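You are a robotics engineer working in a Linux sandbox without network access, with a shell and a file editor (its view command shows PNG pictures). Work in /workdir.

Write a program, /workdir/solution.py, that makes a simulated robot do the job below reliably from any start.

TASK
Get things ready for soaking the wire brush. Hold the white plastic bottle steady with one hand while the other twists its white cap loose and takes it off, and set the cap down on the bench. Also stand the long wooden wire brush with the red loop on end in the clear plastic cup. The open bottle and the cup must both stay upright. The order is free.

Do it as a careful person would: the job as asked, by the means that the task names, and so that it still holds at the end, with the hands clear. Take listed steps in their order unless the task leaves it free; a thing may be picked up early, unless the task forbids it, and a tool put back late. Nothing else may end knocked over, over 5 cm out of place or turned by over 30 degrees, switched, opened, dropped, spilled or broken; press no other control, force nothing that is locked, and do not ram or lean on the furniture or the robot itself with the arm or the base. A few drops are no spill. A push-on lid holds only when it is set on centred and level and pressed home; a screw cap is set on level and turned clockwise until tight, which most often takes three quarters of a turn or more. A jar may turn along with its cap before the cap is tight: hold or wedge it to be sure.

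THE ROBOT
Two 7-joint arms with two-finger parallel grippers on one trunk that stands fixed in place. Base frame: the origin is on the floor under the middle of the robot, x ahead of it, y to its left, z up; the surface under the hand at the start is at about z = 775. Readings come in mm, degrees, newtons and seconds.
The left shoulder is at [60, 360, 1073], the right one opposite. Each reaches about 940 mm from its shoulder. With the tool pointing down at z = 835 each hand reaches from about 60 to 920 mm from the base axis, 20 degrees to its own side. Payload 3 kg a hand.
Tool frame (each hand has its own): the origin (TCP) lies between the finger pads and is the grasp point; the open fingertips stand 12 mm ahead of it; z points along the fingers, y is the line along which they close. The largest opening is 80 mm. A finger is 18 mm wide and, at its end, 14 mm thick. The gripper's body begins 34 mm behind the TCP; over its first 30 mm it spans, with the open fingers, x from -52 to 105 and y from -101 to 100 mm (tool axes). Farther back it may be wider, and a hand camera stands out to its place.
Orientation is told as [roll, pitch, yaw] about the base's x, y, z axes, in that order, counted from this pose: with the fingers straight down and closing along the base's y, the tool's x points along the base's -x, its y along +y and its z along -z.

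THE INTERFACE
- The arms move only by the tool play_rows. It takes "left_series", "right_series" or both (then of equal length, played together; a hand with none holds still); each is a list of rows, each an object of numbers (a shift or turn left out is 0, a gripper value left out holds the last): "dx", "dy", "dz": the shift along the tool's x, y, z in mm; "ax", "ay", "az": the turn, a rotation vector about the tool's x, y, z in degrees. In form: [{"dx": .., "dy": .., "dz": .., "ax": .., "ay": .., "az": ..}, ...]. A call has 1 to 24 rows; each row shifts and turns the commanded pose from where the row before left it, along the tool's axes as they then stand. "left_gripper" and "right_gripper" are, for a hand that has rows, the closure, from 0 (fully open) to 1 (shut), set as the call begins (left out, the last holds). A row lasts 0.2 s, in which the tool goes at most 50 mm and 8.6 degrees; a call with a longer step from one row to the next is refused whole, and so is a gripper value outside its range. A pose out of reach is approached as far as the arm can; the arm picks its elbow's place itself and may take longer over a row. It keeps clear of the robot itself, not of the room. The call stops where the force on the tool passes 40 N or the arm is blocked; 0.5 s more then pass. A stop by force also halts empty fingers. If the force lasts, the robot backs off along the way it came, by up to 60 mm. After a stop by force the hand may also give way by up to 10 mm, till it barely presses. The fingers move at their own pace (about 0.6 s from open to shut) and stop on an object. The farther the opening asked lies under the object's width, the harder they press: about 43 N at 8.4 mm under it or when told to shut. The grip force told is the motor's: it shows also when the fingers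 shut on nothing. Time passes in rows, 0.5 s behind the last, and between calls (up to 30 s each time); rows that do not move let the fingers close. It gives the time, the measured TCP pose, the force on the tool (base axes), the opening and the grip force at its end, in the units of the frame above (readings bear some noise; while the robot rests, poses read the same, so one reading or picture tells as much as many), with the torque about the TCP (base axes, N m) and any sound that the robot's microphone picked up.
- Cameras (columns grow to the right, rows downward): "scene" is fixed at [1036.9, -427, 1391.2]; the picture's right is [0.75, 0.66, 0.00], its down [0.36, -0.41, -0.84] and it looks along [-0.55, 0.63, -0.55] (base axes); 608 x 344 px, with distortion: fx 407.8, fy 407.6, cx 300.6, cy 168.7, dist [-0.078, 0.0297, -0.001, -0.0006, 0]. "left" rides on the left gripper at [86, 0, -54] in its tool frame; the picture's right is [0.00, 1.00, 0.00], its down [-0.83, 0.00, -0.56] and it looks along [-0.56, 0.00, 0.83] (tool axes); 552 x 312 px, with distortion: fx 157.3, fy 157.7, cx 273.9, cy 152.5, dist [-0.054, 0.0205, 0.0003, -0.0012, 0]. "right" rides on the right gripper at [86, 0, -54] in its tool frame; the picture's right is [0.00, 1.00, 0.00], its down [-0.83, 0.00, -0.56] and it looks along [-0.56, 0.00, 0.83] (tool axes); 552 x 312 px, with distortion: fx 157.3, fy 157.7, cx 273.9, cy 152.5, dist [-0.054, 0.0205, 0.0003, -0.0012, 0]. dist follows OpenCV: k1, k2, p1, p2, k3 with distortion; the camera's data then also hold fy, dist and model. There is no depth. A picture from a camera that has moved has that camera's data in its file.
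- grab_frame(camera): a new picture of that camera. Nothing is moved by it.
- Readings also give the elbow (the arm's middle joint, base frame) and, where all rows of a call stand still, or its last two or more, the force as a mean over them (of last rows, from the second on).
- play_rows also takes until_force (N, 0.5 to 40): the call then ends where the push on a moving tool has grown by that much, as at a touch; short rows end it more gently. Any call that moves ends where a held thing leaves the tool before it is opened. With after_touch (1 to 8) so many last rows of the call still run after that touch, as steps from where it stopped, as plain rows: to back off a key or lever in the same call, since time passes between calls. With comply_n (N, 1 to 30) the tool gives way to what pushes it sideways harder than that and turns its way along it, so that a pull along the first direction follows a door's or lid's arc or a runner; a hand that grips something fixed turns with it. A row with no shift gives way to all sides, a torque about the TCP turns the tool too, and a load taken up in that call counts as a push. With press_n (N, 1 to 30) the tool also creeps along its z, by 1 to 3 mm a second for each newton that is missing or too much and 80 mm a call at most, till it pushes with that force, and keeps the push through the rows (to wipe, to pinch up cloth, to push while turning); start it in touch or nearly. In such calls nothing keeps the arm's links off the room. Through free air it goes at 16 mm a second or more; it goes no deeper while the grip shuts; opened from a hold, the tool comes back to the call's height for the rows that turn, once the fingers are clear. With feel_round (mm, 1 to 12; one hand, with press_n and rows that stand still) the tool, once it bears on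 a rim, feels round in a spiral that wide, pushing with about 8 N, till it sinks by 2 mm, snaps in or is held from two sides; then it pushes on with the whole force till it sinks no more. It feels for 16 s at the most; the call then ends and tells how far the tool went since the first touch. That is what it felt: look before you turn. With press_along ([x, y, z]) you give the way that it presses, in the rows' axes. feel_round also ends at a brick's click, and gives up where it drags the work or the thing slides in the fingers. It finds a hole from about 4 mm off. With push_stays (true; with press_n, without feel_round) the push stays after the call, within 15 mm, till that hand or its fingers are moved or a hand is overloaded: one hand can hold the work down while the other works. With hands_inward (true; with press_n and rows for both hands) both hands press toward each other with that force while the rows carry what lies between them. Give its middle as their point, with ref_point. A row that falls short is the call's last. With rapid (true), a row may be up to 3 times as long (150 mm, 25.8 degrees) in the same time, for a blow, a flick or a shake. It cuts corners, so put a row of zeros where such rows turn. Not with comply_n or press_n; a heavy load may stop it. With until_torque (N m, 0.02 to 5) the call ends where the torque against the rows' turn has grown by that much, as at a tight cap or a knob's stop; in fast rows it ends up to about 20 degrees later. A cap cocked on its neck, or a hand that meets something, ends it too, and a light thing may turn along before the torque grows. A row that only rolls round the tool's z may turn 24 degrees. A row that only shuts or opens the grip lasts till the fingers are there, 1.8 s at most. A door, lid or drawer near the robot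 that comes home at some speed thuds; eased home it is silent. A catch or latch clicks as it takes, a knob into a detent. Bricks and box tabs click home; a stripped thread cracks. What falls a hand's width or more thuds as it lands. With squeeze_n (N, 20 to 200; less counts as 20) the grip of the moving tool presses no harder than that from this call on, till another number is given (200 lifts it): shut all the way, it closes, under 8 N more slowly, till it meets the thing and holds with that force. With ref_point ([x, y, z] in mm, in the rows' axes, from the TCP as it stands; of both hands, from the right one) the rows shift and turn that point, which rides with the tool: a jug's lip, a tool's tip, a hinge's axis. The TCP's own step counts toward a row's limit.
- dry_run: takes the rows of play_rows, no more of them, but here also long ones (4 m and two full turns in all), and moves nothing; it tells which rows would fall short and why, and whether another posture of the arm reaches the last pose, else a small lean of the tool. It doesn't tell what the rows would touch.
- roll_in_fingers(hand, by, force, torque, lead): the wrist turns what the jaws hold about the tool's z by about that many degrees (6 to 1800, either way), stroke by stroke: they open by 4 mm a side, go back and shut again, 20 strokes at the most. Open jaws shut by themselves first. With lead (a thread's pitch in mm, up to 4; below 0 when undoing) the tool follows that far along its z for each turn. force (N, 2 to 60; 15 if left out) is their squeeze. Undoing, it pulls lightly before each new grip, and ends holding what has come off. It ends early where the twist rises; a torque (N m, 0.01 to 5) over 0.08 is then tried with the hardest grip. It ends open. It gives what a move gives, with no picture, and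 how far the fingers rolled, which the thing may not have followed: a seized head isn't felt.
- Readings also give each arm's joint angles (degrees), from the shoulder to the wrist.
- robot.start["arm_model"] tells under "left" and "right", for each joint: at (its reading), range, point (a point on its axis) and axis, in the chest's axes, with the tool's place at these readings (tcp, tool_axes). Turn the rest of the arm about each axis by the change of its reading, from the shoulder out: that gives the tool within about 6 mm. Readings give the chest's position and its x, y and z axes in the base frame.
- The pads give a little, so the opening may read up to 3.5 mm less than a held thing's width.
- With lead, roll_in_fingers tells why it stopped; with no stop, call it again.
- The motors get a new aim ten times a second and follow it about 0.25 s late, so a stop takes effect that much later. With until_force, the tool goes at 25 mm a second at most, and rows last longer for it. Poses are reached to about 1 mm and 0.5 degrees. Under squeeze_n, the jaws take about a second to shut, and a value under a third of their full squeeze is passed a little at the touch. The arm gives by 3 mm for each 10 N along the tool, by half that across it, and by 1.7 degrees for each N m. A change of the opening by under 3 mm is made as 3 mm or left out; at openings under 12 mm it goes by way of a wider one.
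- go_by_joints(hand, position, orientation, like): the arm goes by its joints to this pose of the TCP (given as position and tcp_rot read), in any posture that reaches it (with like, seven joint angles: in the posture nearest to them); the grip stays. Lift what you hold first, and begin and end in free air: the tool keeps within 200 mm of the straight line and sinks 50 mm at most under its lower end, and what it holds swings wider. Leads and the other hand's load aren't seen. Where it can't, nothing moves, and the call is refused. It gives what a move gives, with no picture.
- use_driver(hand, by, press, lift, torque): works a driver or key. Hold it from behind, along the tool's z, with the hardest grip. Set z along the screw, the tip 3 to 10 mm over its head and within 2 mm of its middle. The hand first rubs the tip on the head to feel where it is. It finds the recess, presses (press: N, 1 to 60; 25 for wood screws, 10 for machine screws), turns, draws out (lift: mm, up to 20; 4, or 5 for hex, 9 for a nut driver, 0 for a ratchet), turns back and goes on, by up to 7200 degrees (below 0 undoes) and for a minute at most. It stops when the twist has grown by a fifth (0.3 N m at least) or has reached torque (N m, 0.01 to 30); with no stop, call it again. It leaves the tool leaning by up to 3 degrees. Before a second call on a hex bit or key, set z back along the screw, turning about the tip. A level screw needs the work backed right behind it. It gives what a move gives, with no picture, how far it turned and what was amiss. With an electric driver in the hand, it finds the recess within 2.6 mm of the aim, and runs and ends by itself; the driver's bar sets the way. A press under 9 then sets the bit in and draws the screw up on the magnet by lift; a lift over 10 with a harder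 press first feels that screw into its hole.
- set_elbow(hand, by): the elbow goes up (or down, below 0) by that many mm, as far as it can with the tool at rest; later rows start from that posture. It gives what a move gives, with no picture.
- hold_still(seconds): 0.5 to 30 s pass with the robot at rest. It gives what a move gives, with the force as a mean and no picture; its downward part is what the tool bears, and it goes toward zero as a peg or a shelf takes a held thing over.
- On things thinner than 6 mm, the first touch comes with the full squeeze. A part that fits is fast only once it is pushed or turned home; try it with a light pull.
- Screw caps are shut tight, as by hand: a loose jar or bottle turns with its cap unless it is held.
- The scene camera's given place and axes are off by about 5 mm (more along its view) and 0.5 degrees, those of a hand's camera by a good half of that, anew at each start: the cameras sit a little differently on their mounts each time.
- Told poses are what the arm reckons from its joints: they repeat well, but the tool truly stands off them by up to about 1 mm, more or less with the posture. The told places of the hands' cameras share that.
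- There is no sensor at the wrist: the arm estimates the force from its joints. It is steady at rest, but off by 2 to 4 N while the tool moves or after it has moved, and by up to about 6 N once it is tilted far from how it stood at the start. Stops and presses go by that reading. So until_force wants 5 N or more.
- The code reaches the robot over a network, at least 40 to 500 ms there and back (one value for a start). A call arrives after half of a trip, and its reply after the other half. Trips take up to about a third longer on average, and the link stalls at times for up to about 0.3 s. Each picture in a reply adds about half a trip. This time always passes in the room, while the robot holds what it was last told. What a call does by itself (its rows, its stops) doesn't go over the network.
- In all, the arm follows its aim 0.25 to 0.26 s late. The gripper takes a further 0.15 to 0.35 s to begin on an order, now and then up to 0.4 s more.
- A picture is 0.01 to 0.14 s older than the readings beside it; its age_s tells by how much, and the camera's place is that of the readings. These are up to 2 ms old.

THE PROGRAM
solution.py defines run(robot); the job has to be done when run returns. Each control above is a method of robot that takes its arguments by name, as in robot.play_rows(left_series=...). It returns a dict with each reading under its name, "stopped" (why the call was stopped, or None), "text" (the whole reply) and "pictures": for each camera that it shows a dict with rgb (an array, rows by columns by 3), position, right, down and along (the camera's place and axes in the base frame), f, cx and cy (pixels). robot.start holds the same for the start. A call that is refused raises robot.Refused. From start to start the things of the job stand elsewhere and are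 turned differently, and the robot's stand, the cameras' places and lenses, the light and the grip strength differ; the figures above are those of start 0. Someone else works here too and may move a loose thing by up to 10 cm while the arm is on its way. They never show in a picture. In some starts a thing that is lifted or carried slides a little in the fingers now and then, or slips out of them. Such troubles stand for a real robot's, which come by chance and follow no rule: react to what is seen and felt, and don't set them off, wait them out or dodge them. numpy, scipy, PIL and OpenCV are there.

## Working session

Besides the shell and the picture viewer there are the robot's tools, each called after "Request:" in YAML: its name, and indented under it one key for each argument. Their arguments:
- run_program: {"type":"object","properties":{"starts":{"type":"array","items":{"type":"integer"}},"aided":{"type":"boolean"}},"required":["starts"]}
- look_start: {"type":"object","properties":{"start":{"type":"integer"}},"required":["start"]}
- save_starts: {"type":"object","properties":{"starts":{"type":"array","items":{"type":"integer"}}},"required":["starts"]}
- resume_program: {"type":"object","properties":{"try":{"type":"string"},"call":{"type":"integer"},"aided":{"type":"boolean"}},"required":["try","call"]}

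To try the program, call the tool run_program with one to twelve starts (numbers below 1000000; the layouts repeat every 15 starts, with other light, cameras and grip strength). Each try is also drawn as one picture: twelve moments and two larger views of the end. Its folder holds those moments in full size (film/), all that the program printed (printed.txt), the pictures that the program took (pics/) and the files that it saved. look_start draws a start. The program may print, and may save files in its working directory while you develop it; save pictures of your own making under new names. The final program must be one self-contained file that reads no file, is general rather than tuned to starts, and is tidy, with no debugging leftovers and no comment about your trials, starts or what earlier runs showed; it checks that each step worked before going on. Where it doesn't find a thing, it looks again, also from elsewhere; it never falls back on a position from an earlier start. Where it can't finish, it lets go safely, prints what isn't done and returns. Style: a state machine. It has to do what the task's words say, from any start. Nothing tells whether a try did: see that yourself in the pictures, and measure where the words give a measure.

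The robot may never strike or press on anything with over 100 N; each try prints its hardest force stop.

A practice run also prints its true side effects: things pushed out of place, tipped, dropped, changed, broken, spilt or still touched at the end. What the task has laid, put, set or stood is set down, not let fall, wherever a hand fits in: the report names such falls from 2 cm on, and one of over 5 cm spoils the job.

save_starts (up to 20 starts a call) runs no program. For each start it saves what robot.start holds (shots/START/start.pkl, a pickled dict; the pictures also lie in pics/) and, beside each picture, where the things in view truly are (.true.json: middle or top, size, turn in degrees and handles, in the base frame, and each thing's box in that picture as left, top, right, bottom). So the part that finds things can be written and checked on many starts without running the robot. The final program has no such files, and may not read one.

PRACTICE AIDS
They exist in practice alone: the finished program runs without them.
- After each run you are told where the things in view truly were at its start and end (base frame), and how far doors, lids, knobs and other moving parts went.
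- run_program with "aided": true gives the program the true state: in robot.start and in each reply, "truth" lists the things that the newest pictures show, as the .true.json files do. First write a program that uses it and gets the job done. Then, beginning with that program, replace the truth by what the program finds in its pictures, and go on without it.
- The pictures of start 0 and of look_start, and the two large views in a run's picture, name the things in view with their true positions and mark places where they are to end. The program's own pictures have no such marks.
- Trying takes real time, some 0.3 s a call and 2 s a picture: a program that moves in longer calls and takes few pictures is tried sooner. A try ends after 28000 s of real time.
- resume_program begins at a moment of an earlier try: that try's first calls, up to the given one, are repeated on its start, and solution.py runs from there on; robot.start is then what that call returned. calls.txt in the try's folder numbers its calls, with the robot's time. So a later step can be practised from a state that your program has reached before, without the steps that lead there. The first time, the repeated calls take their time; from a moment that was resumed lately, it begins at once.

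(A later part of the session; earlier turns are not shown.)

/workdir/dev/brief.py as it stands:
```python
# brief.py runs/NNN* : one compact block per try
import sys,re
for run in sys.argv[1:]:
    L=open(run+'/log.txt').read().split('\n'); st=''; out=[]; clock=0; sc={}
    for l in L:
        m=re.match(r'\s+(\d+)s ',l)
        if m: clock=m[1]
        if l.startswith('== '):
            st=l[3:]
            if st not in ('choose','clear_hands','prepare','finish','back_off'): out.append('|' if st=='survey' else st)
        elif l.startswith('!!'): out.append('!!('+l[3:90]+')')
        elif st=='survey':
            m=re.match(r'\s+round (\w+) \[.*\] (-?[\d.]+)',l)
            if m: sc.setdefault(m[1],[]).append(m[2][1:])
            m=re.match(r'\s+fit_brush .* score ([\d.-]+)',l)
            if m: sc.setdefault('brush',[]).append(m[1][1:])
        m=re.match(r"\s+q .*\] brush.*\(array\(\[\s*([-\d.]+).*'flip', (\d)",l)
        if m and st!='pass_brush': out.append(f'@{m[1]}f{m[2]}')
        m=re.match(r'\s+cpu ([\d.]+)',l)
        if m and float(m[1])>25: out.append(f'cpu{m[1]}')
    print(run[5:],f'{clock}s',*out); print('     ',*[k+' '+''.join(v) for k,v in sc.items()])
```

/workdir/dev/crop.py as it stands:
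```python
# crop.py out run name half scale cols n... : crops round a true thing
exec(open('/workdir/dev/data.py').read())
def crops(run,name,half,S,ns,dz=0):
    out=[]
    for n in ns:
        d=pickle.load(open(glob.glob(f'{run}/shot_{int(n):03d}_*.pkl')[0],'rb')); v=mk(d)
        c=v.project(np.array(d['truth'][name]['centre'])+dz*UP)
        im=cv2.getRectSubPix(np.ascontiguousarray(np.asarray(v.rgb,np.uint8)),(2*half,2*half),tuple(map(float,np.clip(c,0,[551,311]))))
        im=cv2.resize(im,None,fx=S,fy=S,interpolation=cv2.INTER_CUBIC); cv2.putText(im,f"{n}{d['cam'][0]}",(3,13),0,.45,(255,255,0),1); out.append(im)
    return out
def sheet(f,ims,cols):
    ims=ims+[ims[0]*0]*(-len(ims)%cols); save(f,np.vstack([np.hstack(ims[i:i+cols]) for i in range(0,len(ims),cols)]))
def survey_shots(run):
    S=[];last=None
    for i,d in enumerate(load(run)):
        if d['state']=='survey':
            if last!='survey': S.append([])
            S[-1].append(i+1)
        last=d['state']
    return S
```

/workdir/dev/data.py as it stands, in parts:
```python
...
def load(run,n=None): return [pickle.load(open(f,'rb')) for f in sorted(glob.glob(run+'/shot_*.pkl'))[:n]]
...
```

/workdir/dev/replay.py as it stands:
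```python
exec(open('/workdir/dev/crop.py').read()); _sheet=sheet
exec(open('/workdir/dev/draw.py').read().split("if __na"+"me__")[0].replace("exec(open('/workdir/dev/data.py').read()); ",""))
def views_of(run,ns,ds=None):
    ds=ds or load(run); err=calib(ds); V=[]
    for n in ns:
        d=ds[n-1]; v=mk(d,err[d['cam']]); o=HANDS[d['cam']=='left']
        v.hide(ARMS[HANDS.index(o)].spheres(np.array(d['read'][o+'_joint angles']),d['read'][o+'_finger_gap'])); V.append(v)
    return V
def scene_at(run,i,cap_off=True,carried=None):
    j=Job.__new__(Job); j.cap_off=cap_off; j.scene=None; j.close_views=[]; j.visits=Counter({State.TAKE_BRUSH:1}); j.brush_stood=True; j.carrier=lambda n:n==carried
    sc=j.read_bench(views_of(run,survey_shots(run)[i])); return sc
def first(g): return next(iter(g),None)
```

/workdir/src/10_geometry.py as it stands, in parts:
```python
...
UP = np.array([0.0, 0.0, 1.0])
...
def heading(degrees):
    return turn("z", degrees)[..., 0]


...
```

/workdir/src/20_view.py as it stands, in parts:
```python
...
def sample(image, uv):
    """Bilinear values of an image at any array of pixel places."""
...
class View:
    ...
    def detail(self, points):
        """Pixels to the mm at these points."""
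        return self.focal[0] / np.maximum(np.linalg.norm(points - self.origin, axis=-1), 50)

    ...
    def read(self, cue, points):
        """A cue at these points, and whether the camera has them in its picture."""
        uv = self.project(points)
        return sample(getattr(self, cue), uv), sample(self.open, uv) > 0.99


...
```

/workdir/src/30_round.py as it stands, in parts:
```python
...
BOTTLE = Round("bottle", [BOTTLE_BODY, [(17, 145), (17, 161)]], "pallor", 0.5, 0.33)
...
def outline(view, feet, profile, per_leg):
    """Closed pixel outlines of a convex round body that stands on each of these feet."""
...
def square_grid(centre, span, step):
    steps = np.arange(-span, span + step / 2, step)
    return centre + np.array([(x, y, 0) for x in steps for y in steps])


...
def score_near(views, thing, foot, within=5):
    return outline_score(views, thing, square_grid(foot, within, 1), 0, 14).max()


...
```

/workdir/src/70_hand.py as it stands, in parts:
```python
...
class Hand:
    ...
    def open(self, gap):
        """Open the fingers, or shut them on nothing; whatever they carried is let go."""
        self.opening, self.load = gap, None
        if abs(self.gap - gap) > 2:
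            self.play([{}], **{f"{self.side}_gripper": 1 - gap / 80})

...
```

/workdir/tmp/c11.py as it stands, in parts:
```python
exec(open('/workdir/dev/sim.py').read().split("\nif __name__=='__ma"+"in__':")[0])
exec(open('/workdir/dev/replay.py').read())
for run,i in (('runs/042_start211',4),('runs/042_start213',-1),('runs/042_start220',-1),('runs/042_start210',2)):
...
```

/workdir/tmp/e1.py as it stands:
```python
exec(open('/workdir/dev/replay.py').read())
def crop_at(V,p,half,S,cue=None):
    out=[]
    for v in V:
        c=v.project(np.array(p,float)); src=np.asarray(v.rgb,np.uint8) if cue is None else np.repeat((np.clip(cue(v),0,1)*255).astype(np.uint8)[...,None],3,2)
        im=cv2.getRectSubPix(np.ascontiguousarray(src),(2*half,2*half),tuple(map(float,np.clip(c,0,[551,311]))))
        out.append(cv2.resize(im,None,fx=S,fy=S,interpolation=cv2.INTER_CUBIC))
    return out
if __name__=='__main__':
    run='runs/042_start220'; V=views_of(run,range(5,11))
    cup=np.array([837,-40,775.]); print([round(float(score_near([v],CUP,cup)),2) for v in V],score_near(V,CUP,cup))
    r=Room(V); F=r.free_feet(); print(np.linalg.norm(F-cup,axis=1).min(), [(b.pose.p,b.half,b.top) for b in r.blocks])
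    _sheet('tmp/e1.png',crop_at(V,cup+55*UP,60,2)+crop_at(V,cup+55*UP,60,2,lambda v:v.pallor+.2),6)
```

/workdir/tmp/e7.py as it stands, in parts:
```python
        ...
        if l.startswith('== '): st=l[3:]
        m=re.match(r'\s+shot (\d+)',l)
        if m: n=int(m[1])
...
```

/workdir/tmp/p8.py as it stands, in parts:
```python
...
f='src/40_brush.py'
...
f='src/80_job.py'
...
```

```bash
cd /workdir; sed -n 672,720p runs/044_start310/log.txt; cat > tmp/f1.py <<'E'
exec(open('/workdir/tmp/e1.py').read().split("if __na"+"me__")[0])
run='runs/044_start310'; V=views_of(run,[153,154,156,157,160,163,166])
_sheet('tmp/f1.png',crop_at(V,[860,120,790],70,3),4)
E
OMP_NUM_THREADS=1 python tmp/f1.py
```

```text
   672s play_rows right [ 693.5 -129.3  789. ] F=[-1.3 -0.9  1.3] gap=26.2 L7=25  
   672s play_rows right [ 693.5 -129.3  789. ] F=[-1.3 -0.9  1.2] gap=26.2 L7=25  
   677s play_rows left [ 400.6  479.7 1179.2] F=[-1.  -2.1  0.9] gap=79.9   
   680s play_rows right [ 693.8 -129.7  887.5] F=[-1.5 -0.5  1.4] gap=26.2   
   681s play_rows right [ 695.  -129.1  889.5] F=[-1.2 -0.3  0.1] gap=26.2   
   683s play_rows right [ 694.5 -129.4  974.1] F=[-1.   0.   0.6] gap=26.2   
   shot 151 right
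    fit_brush [676.9 -65.  955.2] score 0.85 centre [676.9 -64.3 966.2] truth [680.0, -63.0, 971.0] turn [0.8 3.  0.4] tipshift [ -2.3  -0.7 -10. ]
   cpu 3.0
== choose
   cpu 0.5
== stand_brush
   route right merit 16 [array([ 734.5,  -92.8, 1044.8]), array([ 774.5,  -56.2, 1096.4]), array([ 814.6,  -19.6, 1117.6])] [array([ 814.6,  -19.6, 1117.6]), array([ 814.6,  -19.6, 1117.6]), array([ 814.6,  -19.6, 1077.6]), array([814.6, -19.6, 947.6]), array([806.2, -75.8, 966.8])] yaw 85 q [ -25.3   64.    56.4   79.7   34.2   40.1 -115.9]
   690s play_rows right [ 801.2  -32.6 1110.9] F=[ 0.7 -3.4  0.4] gap=26.2 L4=39  
   691s play_rows right [ 814.1  -19.8 1117.2] F=[-1.3 -3.1 -0.5] gap=0.0 L3=37  stopped in row 4 (right hand): the held thing left the tool;
!! the right hand was stopped in row 4 (right hand): the held thing left the tool; the commanded pose is now the measured one
   cpu 0.0
== back_off
   693s hold_still right [ 814.   -19.9 1117.2] F=[-1.6 -2.7 -0.9] gap=0.0 L3=37  
   cpu 0.0
== clear_hands
   694s play_rows right [ 814.   -19.9 1117.2] F=[-1.6 -2.6 -0.9] gap=42.2 L3=37  
   698s go_by_joints right [ 399.8 -480.  1180.8] F=[-0.6 -0.9  0.2] gap=42.2   
   cpu 0.0
== survey
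   701s play_rows left [ 379.8  109.  1090.8] F=[-0.8 -3.4 -0.7] gap=79.9   
   shot 152 left
   704s play_rows left [ 559.7  110.3 1090.3] F=[-2.  -1.7  0.1] gap=79.9   
   shot 153 left
   706s play_rows left [ 724.7  109.2 1089.3] F=[-1.8 -2.2 -0.4] gap=79.9   
   shot 154 left
   709s go_by_joints left [ 399.4  479.7 1180.2] F=[-1.1 -1.6 -1.3] gap=79.9   
   710s play_rows right [ 399.9 -480.  1180.7] F=[-1.2 -1.1  0.5] gap=79.9   
   714s play_rows right [ 379.2 -109.3 1089.1] F=[-1.  -1.7  0.4] gap=79.9   
   shot 155 right
   716s play_rows right [ 559.9 -109.7 1089.7] F=[-1.4 -2.2 -0.4] gap=79.9   
   shot 156 right
   719s play_rows right [ 725.3 -109.9 1089.4] F=[-1.8 -1.7  0.5] gap=79.9   
   shot 157 right
   722s go_by_joints right [ 399.7 -479.5 1180.6] F=[ 0.1 -0.9  1.5] gap=79.9   
    round bottle [603.   -7.8] 0.53 
    round cup [834.2 -49. ] 0.69 
    round cap [480.5   0.8] 0.80 
    fit_brush [1031.6  294.4  775. ] score 0.06 centre [1031.6  294.4  786. ] truth [868.0, 130.0, 786.0] turn [ 0.  0. -1.] tipshift [-0.7 -2.7  0. ]
    fit_brush [1055.2  181.6  775. ] score 0.06 centre [1055.2  181.6  786. ] truth [868.0, 130.0, 786.0] turn [0.  0.  4.3] tipshift [-6.6  6.9  0. ]
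    fit_brush [1033.4  297.   775. ] score 0.06 centre [1033.4  297.   786. ] truth [868.0, 130.0, 786.0] turn [0.  0.  7.1] tipshift [ -5.6 -12.7   0. ]
    fit_brush [836.8 131.8 793. ] score 0.15 centre [836.6 129.5 782.2] truth [868.0, 130.0, 786.0] turn [ 0.  -0.7  3.2] tipshift [-3.2 -1.6  0. ]
    fit_brush [873.7 132.2 793. ] score 0.17 centre [872.  130.7 782.2] truth [868.0, 130.0, 786.0] turn [-0.  -0.3  1.2] tipshift [-2.9 -0.8  0. ]
    fit_brush [ 914.3 -198.   793. ] score 0.11 centre [ 914.7 -195.7  782.2] truth [868.0, 130.0, 786.0] turn [-0.  -1.1  5.2] tipshift [2.3 6.6 0. ]
```

View /workdir/tmp/f1.png

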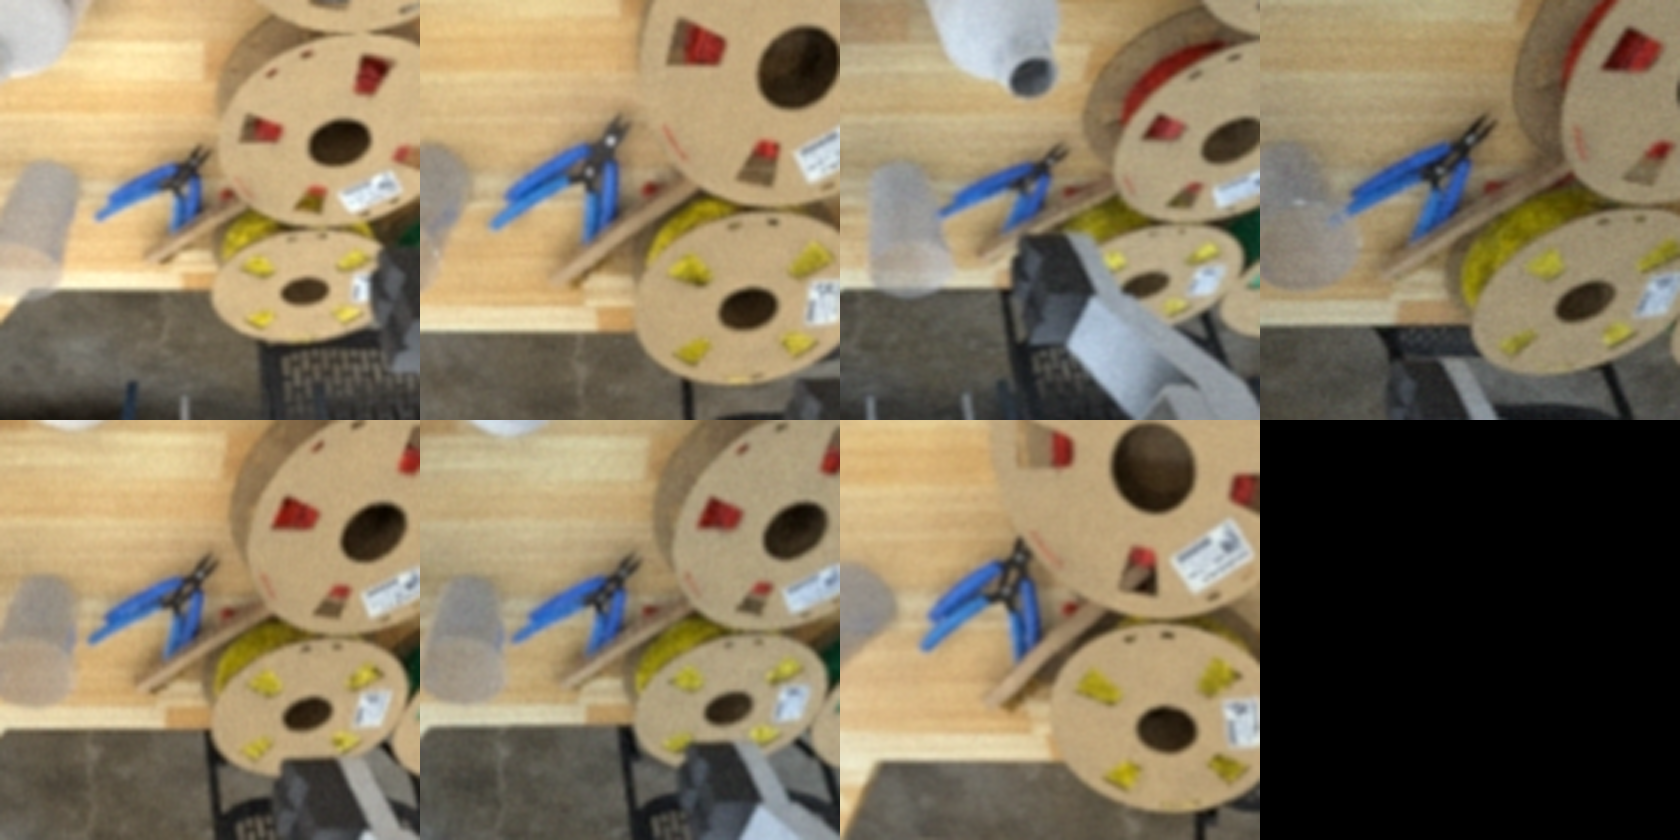

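```bash
cd /workdir; python dev/brief.py runs/044_start305 | head -2; grep -n -B14 "^!!" runs/044_start305/log.txt | cut -c1-200 | head -70; cat src/30_round.py
```

```text
044_start305 717s | move_bottle | hold_bottle !!(the bottle isn't seen where it was) | hold_bottle !!(the bottle isn't seen where it was) | hold_bottle unscrew release_bottle set_cap_down | return_bottle | take_brush !!(the brush isn't seen as it lay) | take_brush @-67.7f0 stand_brush |
      bottle .54.50.51.51.46.52.52.52 cup .73.71.73.71.71.72.71.63 brush .32.12.10.25.24.22.20.08.09.03.03.03.33.13.10.24.24.23.20.08.09.03.03.02.33.12.10.25.24.23.21.09.08.03.02.03.33.13.10.25.24.23.21.08.09.03.02.02.33.12.09.25.24.23.20.08.09.03.02.03.31.12.09.25.24.23.19.08.08.03.02.03.69.36.21.44.60.40.50.22.26.03.03.02.07.07.06.13.08.11.00.06.06.38.39.25 cap .75.74.74.74
157-   154s play_rows left [580.1 -29.4 905. ] F=[ 2.7 -1.6  1.4] gap=79.8  G 
158-   shot 35 left
159-   shot 36 right
160-    round bottle [556.2 -91.8] 0.25 [0.23, 0.31]
161-    round cup [432.5  73.5] 0.25 [0.0, 0.25]
162-   156s play_rows left [573.8 -43.3 886.1] F=[ 1.7 -0.9  0.3] gap=79.8  G 
163-   shot 37 left
164-   shot 38 right
165-    round bottle [ 555.5 -100.2] 0.24 [0.18, 0.28]
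166-    round cup [433.   73.5] 0.25 [0.0, 0.26]
167-   158s play_rows left [568.7 -57.4 868.4] F=[ 2.  -1.9  0.9] gap=79.8  G 
168-   shot 39 left
169-   shot 40 right
170-    round bottle [ 554.8 -108.5] 0.23 [0.21, 0.21]
171:!! the bottle isn't seen where it was
--
254-   228s play_rows left [569.3 -44.6 886.4] F=[ 2.9 -2.2  1.4] gap=79.8  G 
255-   shot 59 left
256-   shot 60 right
257-    round bottle [ 555.5 -100.1] 0.23 [0.19, 0.28]
258-    round cup [433.   73.5] 0.25 [0.0, 0.25]
259-   230s play_rows left [565.2 -61.3 867.8] F=[ 1.7 -1.3 -0.2] gap=79.8  G 
260-   shot 61 left
261-   shot 62 right
262-    round bottle [ 556.  -105.6] 0.22 [0.21, 0.21]
263-    round cup [561.  -50.5] 0.27 [0.1, 0.35]
264-   233s play_rows left [558.3 -90.2 868.2] F=[ 1.9 -0.7  1.9] gap=79.8  G 
265-   shot 63 left
266-   shot 64 right
267-    round bottle [592.2 -41.9] 0.17 [0.0, 0.17]
268:!! the bottle isn't seen where it was
--
609-    round bottle [ 334.2 -232. ] 0.00 [0.0, 0.0]
610-    round cup [334.8 -53.5] 0.00 [0.0, 0.0]
611-   548s play_rows right [743.6 -39.9 839.9] F=[-0.5  0.2  1.7] gap=42.0 L2=35 G 
612-   shot 133 left
613-   shot 134 right
614-    round bottle [ 334.2 -232. ] 0.00 [0.0, 0.0]
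615-    round cup [334.8 -53.5] 0.00 [0.0, 0.0]
616-   550s play_rows right [743.8 -39.8 814.8] F=[0.4 0.5 1.4] gap=42.0 L2=34 G 
617-   shot 135 left
618-   shot 136 right
619-    round bottle [ 334.2 -232. ] 0.00 [0.0, 0.0]
620-    round cup [334.8 -53.5] 0.00 [0.0, 0.0]
621-    fit_brush [813.4 -57.9 775. ] score 0.00 centre [813.4 -57.9 786. ] truth [713.0, -33.0, 786.0] turn [0.  0.  1.1] tipshift [3.7 1.  0. ]
622-    fit_brush [808.  -66.6 787.5] score 0.00 centre [811.1 -57.3 792.5] truth [713.0, -33.0, 786.0] turn [ 0.   0.1 -0.1] tipshift [ 0.2 -1.8  0. ]
623:!! the brush isn't seen as it lay


# ---------------------------------------------------------------- finding round things

# parts: convex profiles as (radius, height over the foot); cue and contrast: how it stands out from the bench;
# enough: the outline score from which it counts as found
Round = namedtuple("Round", "name parts cue contrast enough")
BOTTLE_BODY = [(37.5, 1), (37.5, 97), (14, 137)]
BOTTLE = Round("bottle", [BOTTLE_BODY, [(17, 145), (17, 161)]], "pallor", 0.5, 0.33)
OPEN_BOTTLE = Round("bottle", [BOTTLE_BODY, [(14, 143), (14, 158)]], "pallor", 0.5, 0.33)
CUP = Round("cup", [[(29, 1), (39, 110)]], "haze", 0.2, 0.4)
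CAP = Round("cap", [[(17, 1), (17, 16)]], "pallor", 0.5, 0.52)
CANISTER_LID = Round("canister", [[(22.5, 42), (22.5, 52)]], "pallor", 0.5, 0.22)
FAINT = 0.68  # the share of that score that bears out a thing at a known place


def outline(view, feet, profile, per_leg):
    """Closed pixel outlines of a convex round body that stands on each of these feet."""
    radius, height = np.array(profile, float).T
    away = view.origin - feet
    reach = np.hypot(away[:, :1], away[:, 1:2]) + 1e-6
    over = away[:, 2:] - height
    slope = -np.diff(radius) / np.diff(height)
    graze = np.arccos(np.clip((radius[:-1] - slope * over[:, :-1]) / reach, -1, 1))
    corners = np.hstack([np.pi * (over[:, :1] < 0), graze, np.pi * (over[:, -1:] > 0)])
    nodes = np.arange(2 * len(radius))
    steps = np.linspace(0, nodes[-1], nodes[-1] * per_leg + 1)
    blend = np.maximum(1 - np.abs(np.r_[steps[:0:-1], steps] - nodes[:, None]), 0)
    angle = np.repeat(corners, 2, 1)[:, 1:-1] @ blend * np.r_[-np.ones(len(steps) - 1), np.ones(len(steps))]
    angle += np.arctan2(away[:, 1:2], away[:, :1])
    r, z = np.repeat(radius, 2) @ blend, np.repeat(height, 2) @ blend
    return view.project(feet[:, None] + np.stack([r * np.cos(angle), r * np.sin(angle), z + 0 * angle], -1))


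def outline_score(views, thing, feet, spread, per_leg):
    """How well the thing's outline parts pale from less pale, about 0 to 1, at each foot."""
    found = seen = 0
    for view in views:
        gap = np.maximum(spread * view.detail(feet + 60 * UP), 1.3)
        uv = np.concatenate([np.stack([o[:, :-1], o[:, 1:]]) for o in
                             (outline(view, feet, part, per_leg) for part in thing.parts)], 2)
        middle, edge = uv.mean(0), uv[1] - uv[0]
        length = np.linalg.norm(edge, axis=-1) + 1e-6
        outward = edge[..., ::-1] * [-1, 1] * (gap[:, None] / length)[..., None]
        cue = getattr(view, thing.cue)
        step = sample(cue, middle - outward) - sample(cue, middle + outward)
        weight = length / length.sum(1, keepdims=True) * (sample(view.open, middle + outward) > 0.99)
        found = found + (weight * np.tanh(step / thing.contrast)).sum(1)
        seen = seen + weight.sum(1)
    return found / (seen + 0.3)


def square_grid(centre, span, step):
    steps = np.arange(-span, span + step / 2, step)
    return centre + np.array([(x, y, 0) for x in steps for y in steps])


def refine_round(views, thing, foot):
    for span, step, spread in ((10, 2.5, 3.5), (3, 0.75, 0), (1, 0.25, 0)):
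        feet = square_grid(foot, span, step)
        scores = outline_score(views, thing, feet, spread, 14)
        foot = feet[scores.argmax()]
    return foot, scores.max()


def peaks(points, scores, count, apart):
    """Indices of the best points that keep a distance from each other."""
    scores, picked = scores.copy(), []
    while len(picked) < count and np.isfinite(scores).any():
        picked.append(scores.argmax())
        scores[np.linalg.norm(points - points[picked[-1]], axis=1) < apart] = -np.inf
    return picked


def best_round(views, thing, feet):
    """The foot point near any of these at which a round thing shows best, and its score."""
    scores = outline_score(views, thing, feet, 7, 6) if len(feet) else np.zeros(0)
    fits = (refine_round(views, thing, feet[i]) for i in peaks(feet, scores, 4, 25))
    return max(fits, key=lambda fit: fit[1], default=(None, 0))


def find_round(views, thing, feet, last_seen=None):
    """The foot point of a round thing that stands near any of these, or None; where it last was, a faint one counts."""
    foot, score = best_round(views, thing, feet)
    if score > thing.enough:
        return foot
    return last_seen if last_seen is not None and score_near(views, thing, last_seen) > FAINT * thing.enough else None


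def score_near(views, thing, foot, within=5):
    return outline_score(views, thing, square_grid(foot, within, 1), 0, 14).max()


def shows_round(views, thing, foot, within=5):
    """Whether any view bears out that the thing stands at this foot."""
    return any(score_near([view], thing, foot, within) > FAINT * thing.enough for view in views)
```

```bash
cd /workdir; sed -n 120,156p runs/044_start305/log.txt | cut -c1-220; cat > tmp/f2.py <<'E'
exec(open('/workdir/tmp/e1.py').read().split("if __na"+"me__")[0])
run='runs/044_start305'; V=views_of(run,[33,34,39,40,63,64])
_sheet('tmp/f1.png',crop_at(V,[555,-110,850],100,2)+crop_at(V,[555,-110,850],100,2,lambda v:v.pallor*v.open),6)
E
OMP_NUM_THREADS=1 python tmp/f2.py; cat src/20_view.py
```

```text
    fit_brush [463.1  69.4 882.7] score 0.03 centre [456.4  78.  884.2] truth [808.0, -57.0, 786.0] turn [ -8.5   3.  -15. ] tipshift [29.9 18.8  5.7]
    fit_brush [458.5  96.6 885.7] score 0.02 centre [468.8 100.5 885. ] truth [808.0, -57.0, 786.0] turn [-20.7  -8.4   5.4] tipshift [26.4 17.4  2.7]
   cpu 11.6
scene [555.  -98.5 775. ] [428.5  80.8 775. ] None (array([810.1, -58.3, 775. ]), -19) None
truth [556.0, -96.0, 854.0] [427.0, 80.0, 830.0] [556.0, -96.0, 928.0] [808.0, -57.0, 786.0]
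== choose
   cpu 0.2
== hold_bottle
   route left merit 48 [] [array([ 585.1,  -15.8, 1100. ]), array([585.1, -15.8, 923. ]), array([568. , -62.8, 868. ]), array([557.7, -91. , 868. ])] yaw -110 q [  27.4   41.4    1.   100.9   83.2   68.8 -139.7]
   139s go_by_joints left [ 585.4  -16.1 1100. ] F=[ 1.8 -1.4  0.1] gap=79.8   
   141s play_rows right [ 555.8 -337.8 1090.7] F=[0.5 0.8 0. ] gap=80.0   
   143s play_rows left [ 585.3  -15.7 1041.2] F=[ 1.6 -3.   1.7] gap=79.8   
   shot 25 left
   shot 26 right
    round bottle [558.2 -95.5] 0.31 [0.15, 0.33]
    round cup [432.2  74. ] 0.23 [0.0, 0.23]
   145s play_rows left [ 585.5  -15.7 1011.1] F=[ 1.5 -1.7  1.7] gap=79.8  G 
   shot 27 left
   shot 28 right
    round bottle [556.  -97.2] 0.32 [0.21, 0.35]
    round cup [432.2  73.2] 0.26 [0.0, 0.26]
   147s play_rows left [585.2 -16.1 982.4] F=[ 2.  -2.7  1.7] gap=79.8  G 
   shot 29 left
   shot 30 right
    round bottle [556.2 -96.2] 0.30 [0.24, 0.35]
    round cup [432.5  73.5] 0.26 [0.0, 0.26]
   149s play_rows left [584.6 -16.1 952.1] F=[ 1.8 -3.4  1.4] gap=79.8  G 
   shot 31 left
   shot 32 right
    round bottle [556.2 -92.5] 0.28 [0.28, 0.35]
    round cup [432.5  74. ] 0.26 [0.0, 0.26]
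   152s play_rows left [584.8 -15.7 923.5] F=[ 1.2 -2.6  1.5] gap=79.8  G 
   shot 33 left
   shot 34 right
    round bottle [555.8 -92.8] 0.28 [0.28, 0.36]
    round cup [432.8  74. ] 0.26 [0.0, 0.26]
    refine (array([555.8, -92.8, 775. ]), np.float64(0.28159230414054043)) from [555.  -98.5 775. ] truth [556.0, -96.0, 854.0]


# ---------------------------------------------------------------- pictures

def blur(image, sigma):
    return cv2.GaussianBlur(image, (0, 0), sigma)


def ramp(value, low, high):
    return np.clip((value - low) / (high - low), 0, 1).astype(np.float32)


def sample(image, uv):
    """Bilinear values of an image at any array of pixel places."""
    flat = np.asarray(uv, np.float32).reshape(-1, 2)
    count = len(flat)
    flat = np.pad(flat, ((0, -count % 1024), (0, 0))).reshape(-1, 1024, 2)
    values = cv2.remap(image, flat, None, cv2.INTER_LINEAR, borderMode=cv2.BORDER_CONSTANT)
    return values.reshape(-1, *image.shape[2:])[:count].reshape(uv.shape[:-1] + image.shape[2:])


def convex_mask(shape, corners):
    """A mask of the convex hull of these (column, row) places."""
    mask = np.zeros(shape, np.uint8)
    if len(corners):
        hull = cv2.convexHull(np.round(np.clip(corners, -1e4, 1e4) * 8).astype(np.int32))
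        cv2.fillConvexPoly(mask, hull, 1, shift=3)
    return mask > 0


class View:
    """A hand camera's picture, its place and the colour cues drawn from it."""

    def __init__(self, picture, tool, gap, mount_error):
        self.tool, self.gap = tool, gap
        self.origin = picture["position"] + tool.R @ mount_error
        self.axes = Rotation.from_matrix([picture[k] for k in ("right", "down", "along")]).as_matrix()
        self.focal = np.array([picture["f"], picture.get("fy", picture["f"])])
        self.centre = np.array([picture["cx"], picture["cy"]])
        self.dist = np.array(picture.get("dist", np.zeros(5)), float)
        self.log_rgb = np.log(blur(np.asarray(picture["rgb"], np.float32), 0.6) + 12)
        self.light = self.log_rgb.mean(2)
        self.open = np.ones(self.light.shape, np.float32)
        self._mask_hand()
        self.open[:2] = self.open[-2:] = self.open[:, :2] = self.open[:, -2:] = 0
        self._read_colours()

    def _mask_hand(self):
        half = self.gap / 2
        parts = [((-20, -95, -60), (21, 95, -33))]
        for s in (1, -1):
            parts += [((-10, s * half, -7), (10, s * (half + 15), 13)),
                      ((-11, s * (half + 8), -34), (11, s * (half + 28), -5))]
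        for a, b in parts:
            uv = self.project(place(self.tool, box_points(np.minimum(a, b), np.maximum(a, b), 12)))
            self.open[convex_mask(self.open.shape, uv)] = 0

    def hide(self, spheres):
        """Leave out what these spheres (x, y, z, radius) cover; those of no radius outline one body."""
        balls, body = spheres[spheres[:, 3] > 0], spheres[spheres[:, 3] == 0, :3]
        round_shape = np.vstack([ring(1, 0, 8), ring(0.7, 0.7, 6), ring(0.7, -0.7, 6), UP, -UP])
        for points in [ball[:3] + (ball[3] + 5) * round_shape for ball in balls] + [body]:
            ahead = (points - self.origin) @ self.axes[2] > 20
            self.open[convex_mask(self.open.shape, self.project(points[ahead]))] = 0

    def _read_colours(self):
        """Cues are judged against the wood in the same picture, which cancels the light."""
        r, g, b = self.log_rgb.transpose(2, 0, 1)
        warmth, rosy = r - b, r - g
        wood = (warmth > 0.3) & (warmth < 1.1) & (rosy > 0.15 * warmth) & (rosy < 0.55 * warmth)
        wood &= (self.open > 0) & (self.light > np.percentile(self.light, 50))
        tint = 3 * (g - 0.55 * r - 0.45 * b)
        wood_warmth, wood_light, wood_tint = 0.6, 5.1, 0.15
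        if wood.sum() > 500:
            wood_warmth = np.percentile(warmth[wood], 65)
            wood_light, wood_tint = np.median(self.light[wood]), np.median(tint[wood])
        self.warmth = warmth / wood_warmth
        self.shade = self.light - wood_light
        off_white = np.sqrt(self.warmth ** 2 + tint ** 2 + np.minimum(self.shade + 0.1, 0) ** 2)
        off_grey = np.hypot(off_white, 4 * np.maximum(self.shade, 0))  # clear plastic is duller than glare on wood
        self.pallor, self.haze = (np.maximum(1 - off, -0.2).astype(np.float32) for off in (off_white, off_grey))
        self.white = ramp(self.pallor, 0.5, 0.75)
        self.dark = ramp(self.shade, -0.5, -0.8)
        self.red = ramp(rosy - np.maximum(0.3 * (g - b), b - g), 0.2, 0.6)
        self.yellow = ramp(g - b - 1.5 * np.abs(rosy), 0.3, 0.7)
        self.brass = ramp(tint - wood_tint, 0.03, 0.2) * ramp(self.warmth, 0.7, 1.0) * ramp(self.shade, 0.1, -0.1)
        unshaded = self.shade + 0.6 * np.maximum(self.warmth - 1, 0)  # a shadow on wood is warm as well as dark
        self.wood = ramp(self.warmth, 0.5, 0.65) * ramp(unshaded, -0.8, -0.6) * (1 - self.red) * (1 - self.yellow)

    def detail(self, points):
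        """Pixels to the mm at these points."""
        return self.focal[0] / np.maximum(np.linalg.norm(points - self.origin, axis=-1), 50)

    def project(self, points):
        q = (np.asarray(points, float) - self.origin) @ self.axes.T
        x, y = (np.clip(q[..., i] / np.maximum(q[..., 2], 1.0), -4, 4) for i in (0, 1))
        k1, k2, p1, p2, k3 = self.dist
        r2 = x * x + y * y
        gain = 1 + r2 * (k1 + r2 * (k2 + r2 * k3))
        u = x * gain + 2 * p1 * x * y + p2 * (r2 + 2 * x * x)
        v = y * gain + p1 * (r2 + 2 * y * y) + 2 * p2 * x * y
        return np.stack([u, v], -1) * self.focal + self.centre

    def covered_by(self, blocks, margin=0):
        """A mask of the pixels that show any of these blocks, with a margin of so many pixels."""
        mask = np.zeros(self.open.shape, bool)
        for block in blocks:
            mask |= convex_mask(mask.shape, self.project(block.corners()))
        return ndimage.binary_dilation(mask, iterations=margin) if margin else mask

    def read(self, cue, points):
        """A cue at these points, and whether the camera has them in its picture."""
        uv = self.project(points)
        return sample(getattr(self, cue), uv), sample(self.open, uv) > 0.99


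# edges on the face of a finger that its camera sees: from and to (out from the pad's face, along the tool's z)
FINGER_EDGES = (((0, 8.3), (8, 8.3)), ((0, -6.1), (7, -6.1)), ((8.75, 7.5), (8.75, -5.5)), ((13.9, 7.5), (13.9, -5)),
                ((15.3, -6.7), (26, -22.4)), ((26.1, -23), (26.1, -31)))


def find_mount_error(views):
    """How far a hand camera sits off its told place, from where the edges of its own fingers show."""
    def sharpness(errors):
        total = 0
        for view, s, edge in itertools.product(views, (1, -1), FINGER_EDGES):
            line = np.c_[np.full(12, 9.6), np.linspace(*edge, 12) + [view.gap / 2, 0]] * [1, s, 1]
            uv = view.project(place(view.tool, line - errors[:, None]))
            across = (uv[:, -1:] - uv[:, :1])[..., ::-1] * [1, -1]
            across /= np.linalg.norm(across, axis=-1, keepdims=True)
            total = total + np.sqrt(np.abs(sample(view.light, uv + across) - sample(view.light, uv - across))).sum(1)
        return total

    best = np.zeros(3)
    for span, count in ((10.5, 29), (1.0, 11), (0.25, 11)):
        errors = best + np.array(list(itertools.product(np.linspace(-span, span, count), repeat=3)))
        best = errors[sharpness(errors).argmax()]
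    return best


def mean_cue(views, cue, points):
    """A cue at these points, averaged over the views that show them; near views count more."""
    total = weights = 0
    for view in views:
        values, seen = view.read(cue, points)
        weight = seen * view.detail(points) ** 2
        total, weights = total + weight * values, weights + weight
    return (total / (weights + 0.01)).astype(np.float32)
```

View /workdir/tmp/f1.png

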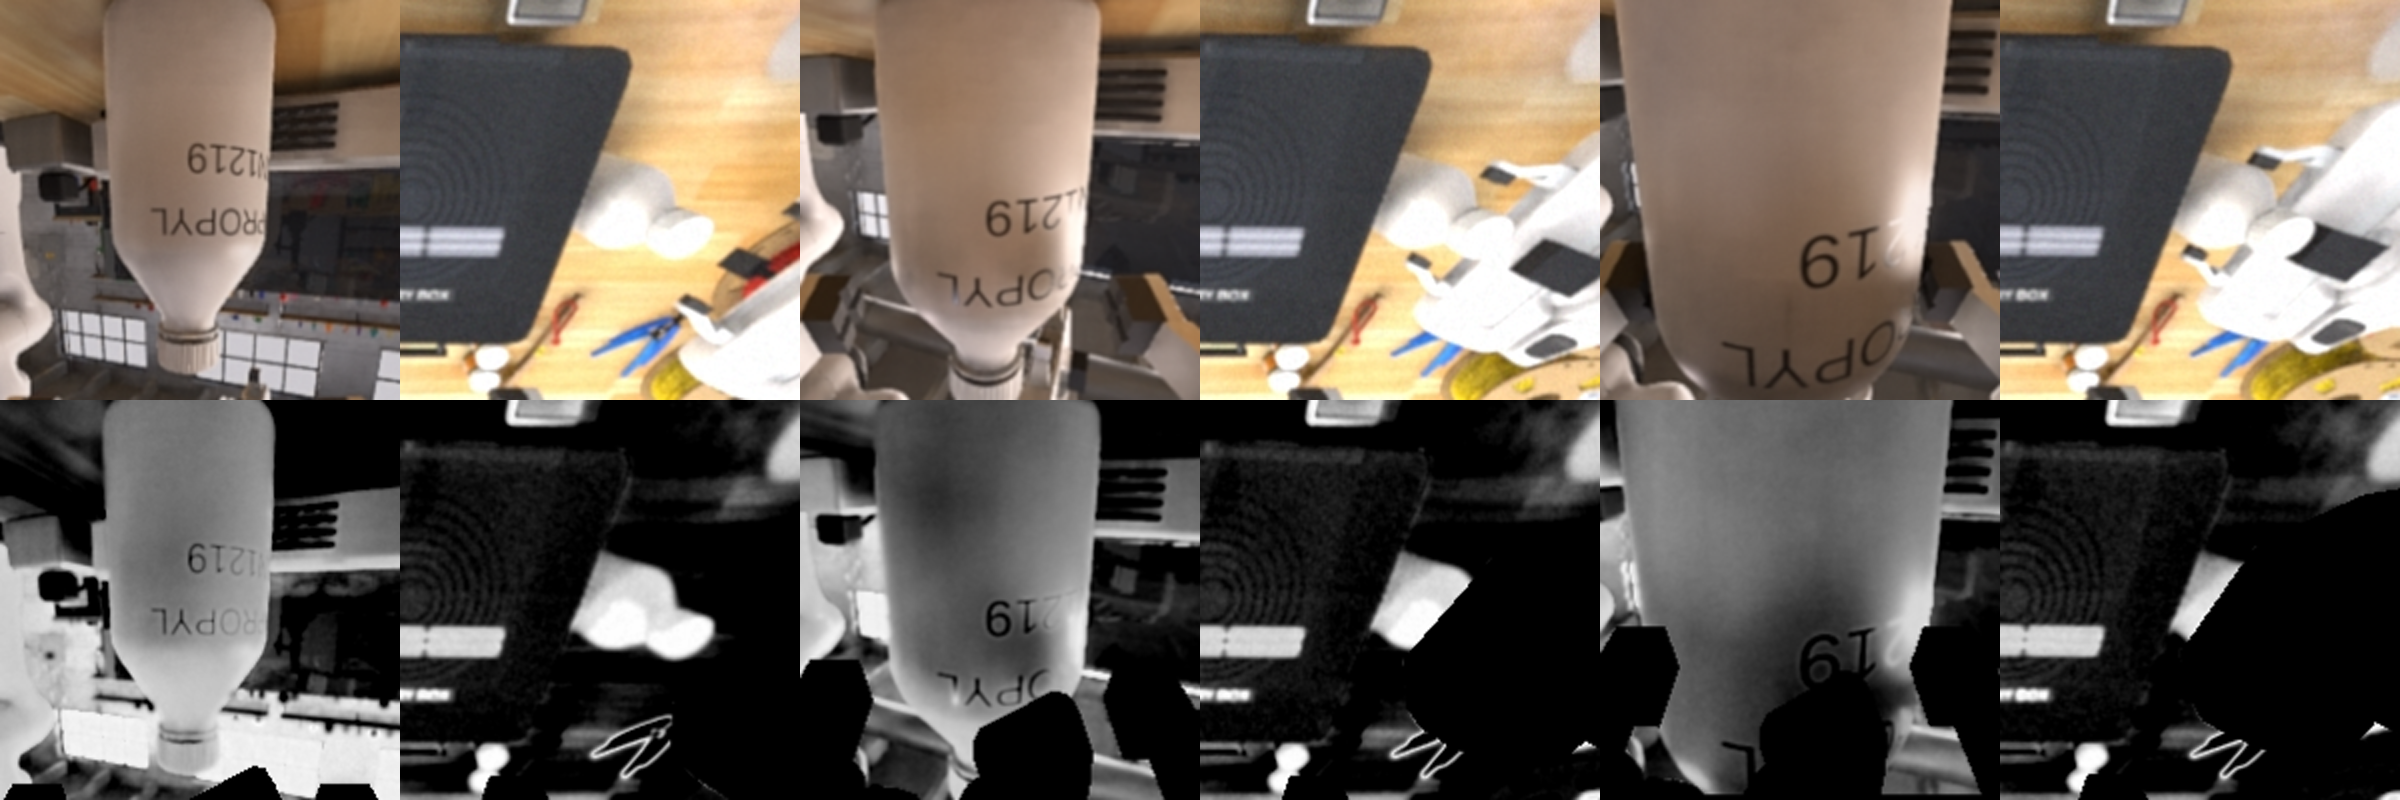

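```bash
cd /workdir; cat > tmp/f3.py <<'E'
exec(open('/workdir/dev/replay.py').read())
def edge_score(view, thing, feet):
    gap = np.maximum(1.5 * view.detail(feet + 60 * UP), 1.3)
    uv = np.concatenate([np.stack([o[:, :-1], o[:, 1:]]) for o in (outline(view, feet, part, 14) for part in thing.parts)], 2)
    middle, edge = uv.mean(0), uv[1] - uv[0]
    length = np.linalg.norm(edge, axis=-1) + 1e-6
    outward = edge[..., ::-1] * [-1, 1] * (gap[:, None] / length)[..., None]
    step = np.linalg.norm(sample(view.log_rgb, middle - outward) - sample(view.log_rgb, middle + outward),axis=-1)
    weight = length / length.sum(1, keepdims=True) * (sample(view.open, middle + outward) > 0.99)
    return (weight*np.tanh(step/0.5)).sum(1)/(weight.sum(1)+.3)
rng=np.random.default_rng(0)
for run in sorted(glob.glob('runs/044*'))[int(sys.argv[1])::2]:
    log=open(run+'/log.txt').read(); ds=load(run)
    for blk in re.findall(r'== hold_bottle\n(.*?)(?=\n==)',log,re.S):
        ns=[int(n) for n in re.findall(r'shot (\d+)',blk)]; side=re.search(r'route (\w+)',blk).group(1)
        t=re.findall(r'refine .* truth \[(.*?), (.*?),',blk)
        if not t: continue
        foot=np.array([float(t[0][0]),float(t[0][1]),775.])
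        ns=ns[-8:]; V=views_of(run,ns,ds); out=[]
        for a,b in zip(V[::2],V[1::2]):
            me,w=(a,b) if side=='left' else (b,a)
            fake=[foot+rng.uniform(40,100)*heading(rng.uniform(0,360)) for _ in range(12)]
            out.append('%.2f/%.2f e%.2f(%.2f)'%(score_near([me],BOTTLE,foot),score_near([w],BOTTLE,foot),edge_score(me,BOTTLE,square_grid(foot,5,1)).max(),max(edge_score(me,BOTTLE,square_grid(f,5,1)).max() for f in fake)))
        print(run[-3:],*out,sep='  ',flush=True)
E
(OMP_NUM_THREADS=1 python tmp/f3.py 0 > tmp/f3a.txt 2>&1 & OMP_NUM_THREADS=1 python tmp/f3.py 1 > tmp/f3b.txt 2>&1; wait); cat tmp/f3a.txt tmp/f3b.txt
```

```text
300  0.23/0.49 e0.47(0.34)  0.24/0.49 e0.52(0.28)  0.19/0.41 e0.57(0.24)  0.08/0.35 e0.38(0.19)
303  0.17/0.48 e0.51(0.22)  0.18/0.42 e0.54(0.23)  0.13/0.41 e0.52(0.25)  0.13/0.38 e0.46(0.22)
305  0.28/0.36 e0.58(0.31)  0.24/0.31 e0.54(0.32)  0.17/0.28 e0.54(0.37)  0.20/0.22 e0.59(0.25)
305  0.26/0.31 e0.53(0.23)  0.23/0.28 e0.55(0.31)  0.20/0.22 e0.57(0.24)  0.18/0.12 e0.46(0.14)
305  0.22/0.44 e0.54(0.27)  0.23/0.40 e0.59(0.28)  0.24/0.37 e0.59(0.23)  0.13/0.35 e0.46(0.23)
309  0.32/0.48 e0.52(0.23)  0.30/0.44 e0.56(0.30)  0.24/0.44 e0.57(0.25)  0.17/0.43 e0.42(0.22)
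311  0.26/0.39 e0.55(0.28)  0.23/0.37 e0.58(0.27)  0.11/0.34 e0.52(0.27)  0.10/0.31 e0.40(0.23)
313  0.06/0.47 e0.42(0.26)  0.10/0.47 e0.44(0.21)  0.13/0.42 e0.51(0.24)  0.03/0.46 e0.38(0.17)
301  0.28/0.48 e0.53(0.30)  0.24/0.44 e0.56(0.27)  0.22/0.43 e0.58(0.23)  0.07/0.44 e0.43(0.21)
304  0.11/0.45 e0.49(0.22)  0.14/0.45 e0.51(0.26)  0.16/0.39 e0.56(0.21)  0.07/0.36 e0.44(0.23)
306  0.40/0.48 e0.58(0.29)  0.35/0.45 e0.59(0.30)  0.27/0.44 e0.57(0.30)  0.23/0.43 e0.44(0.17)
310  0.17/0.45 e0.50(0.24)  0.17/0.39 e0.55(0.24)  0.17/0.38 e0.54(0.21)  0.16/0.34 e0.48(0.22)
312  0.17/0.43 e0.55(0.23)  0.13/0.35 e0.55(0.27)  0.13/0.34 e0.54(0.18)  0.09/0.30 e0.43(0.20)
314  0.29/0.45 e0.54(0.30)  0.27/0.45 e0.53(0.21)  0.24/0.40 e0.56(0.23)  0.18/0.35 e0.47(0.22)
```

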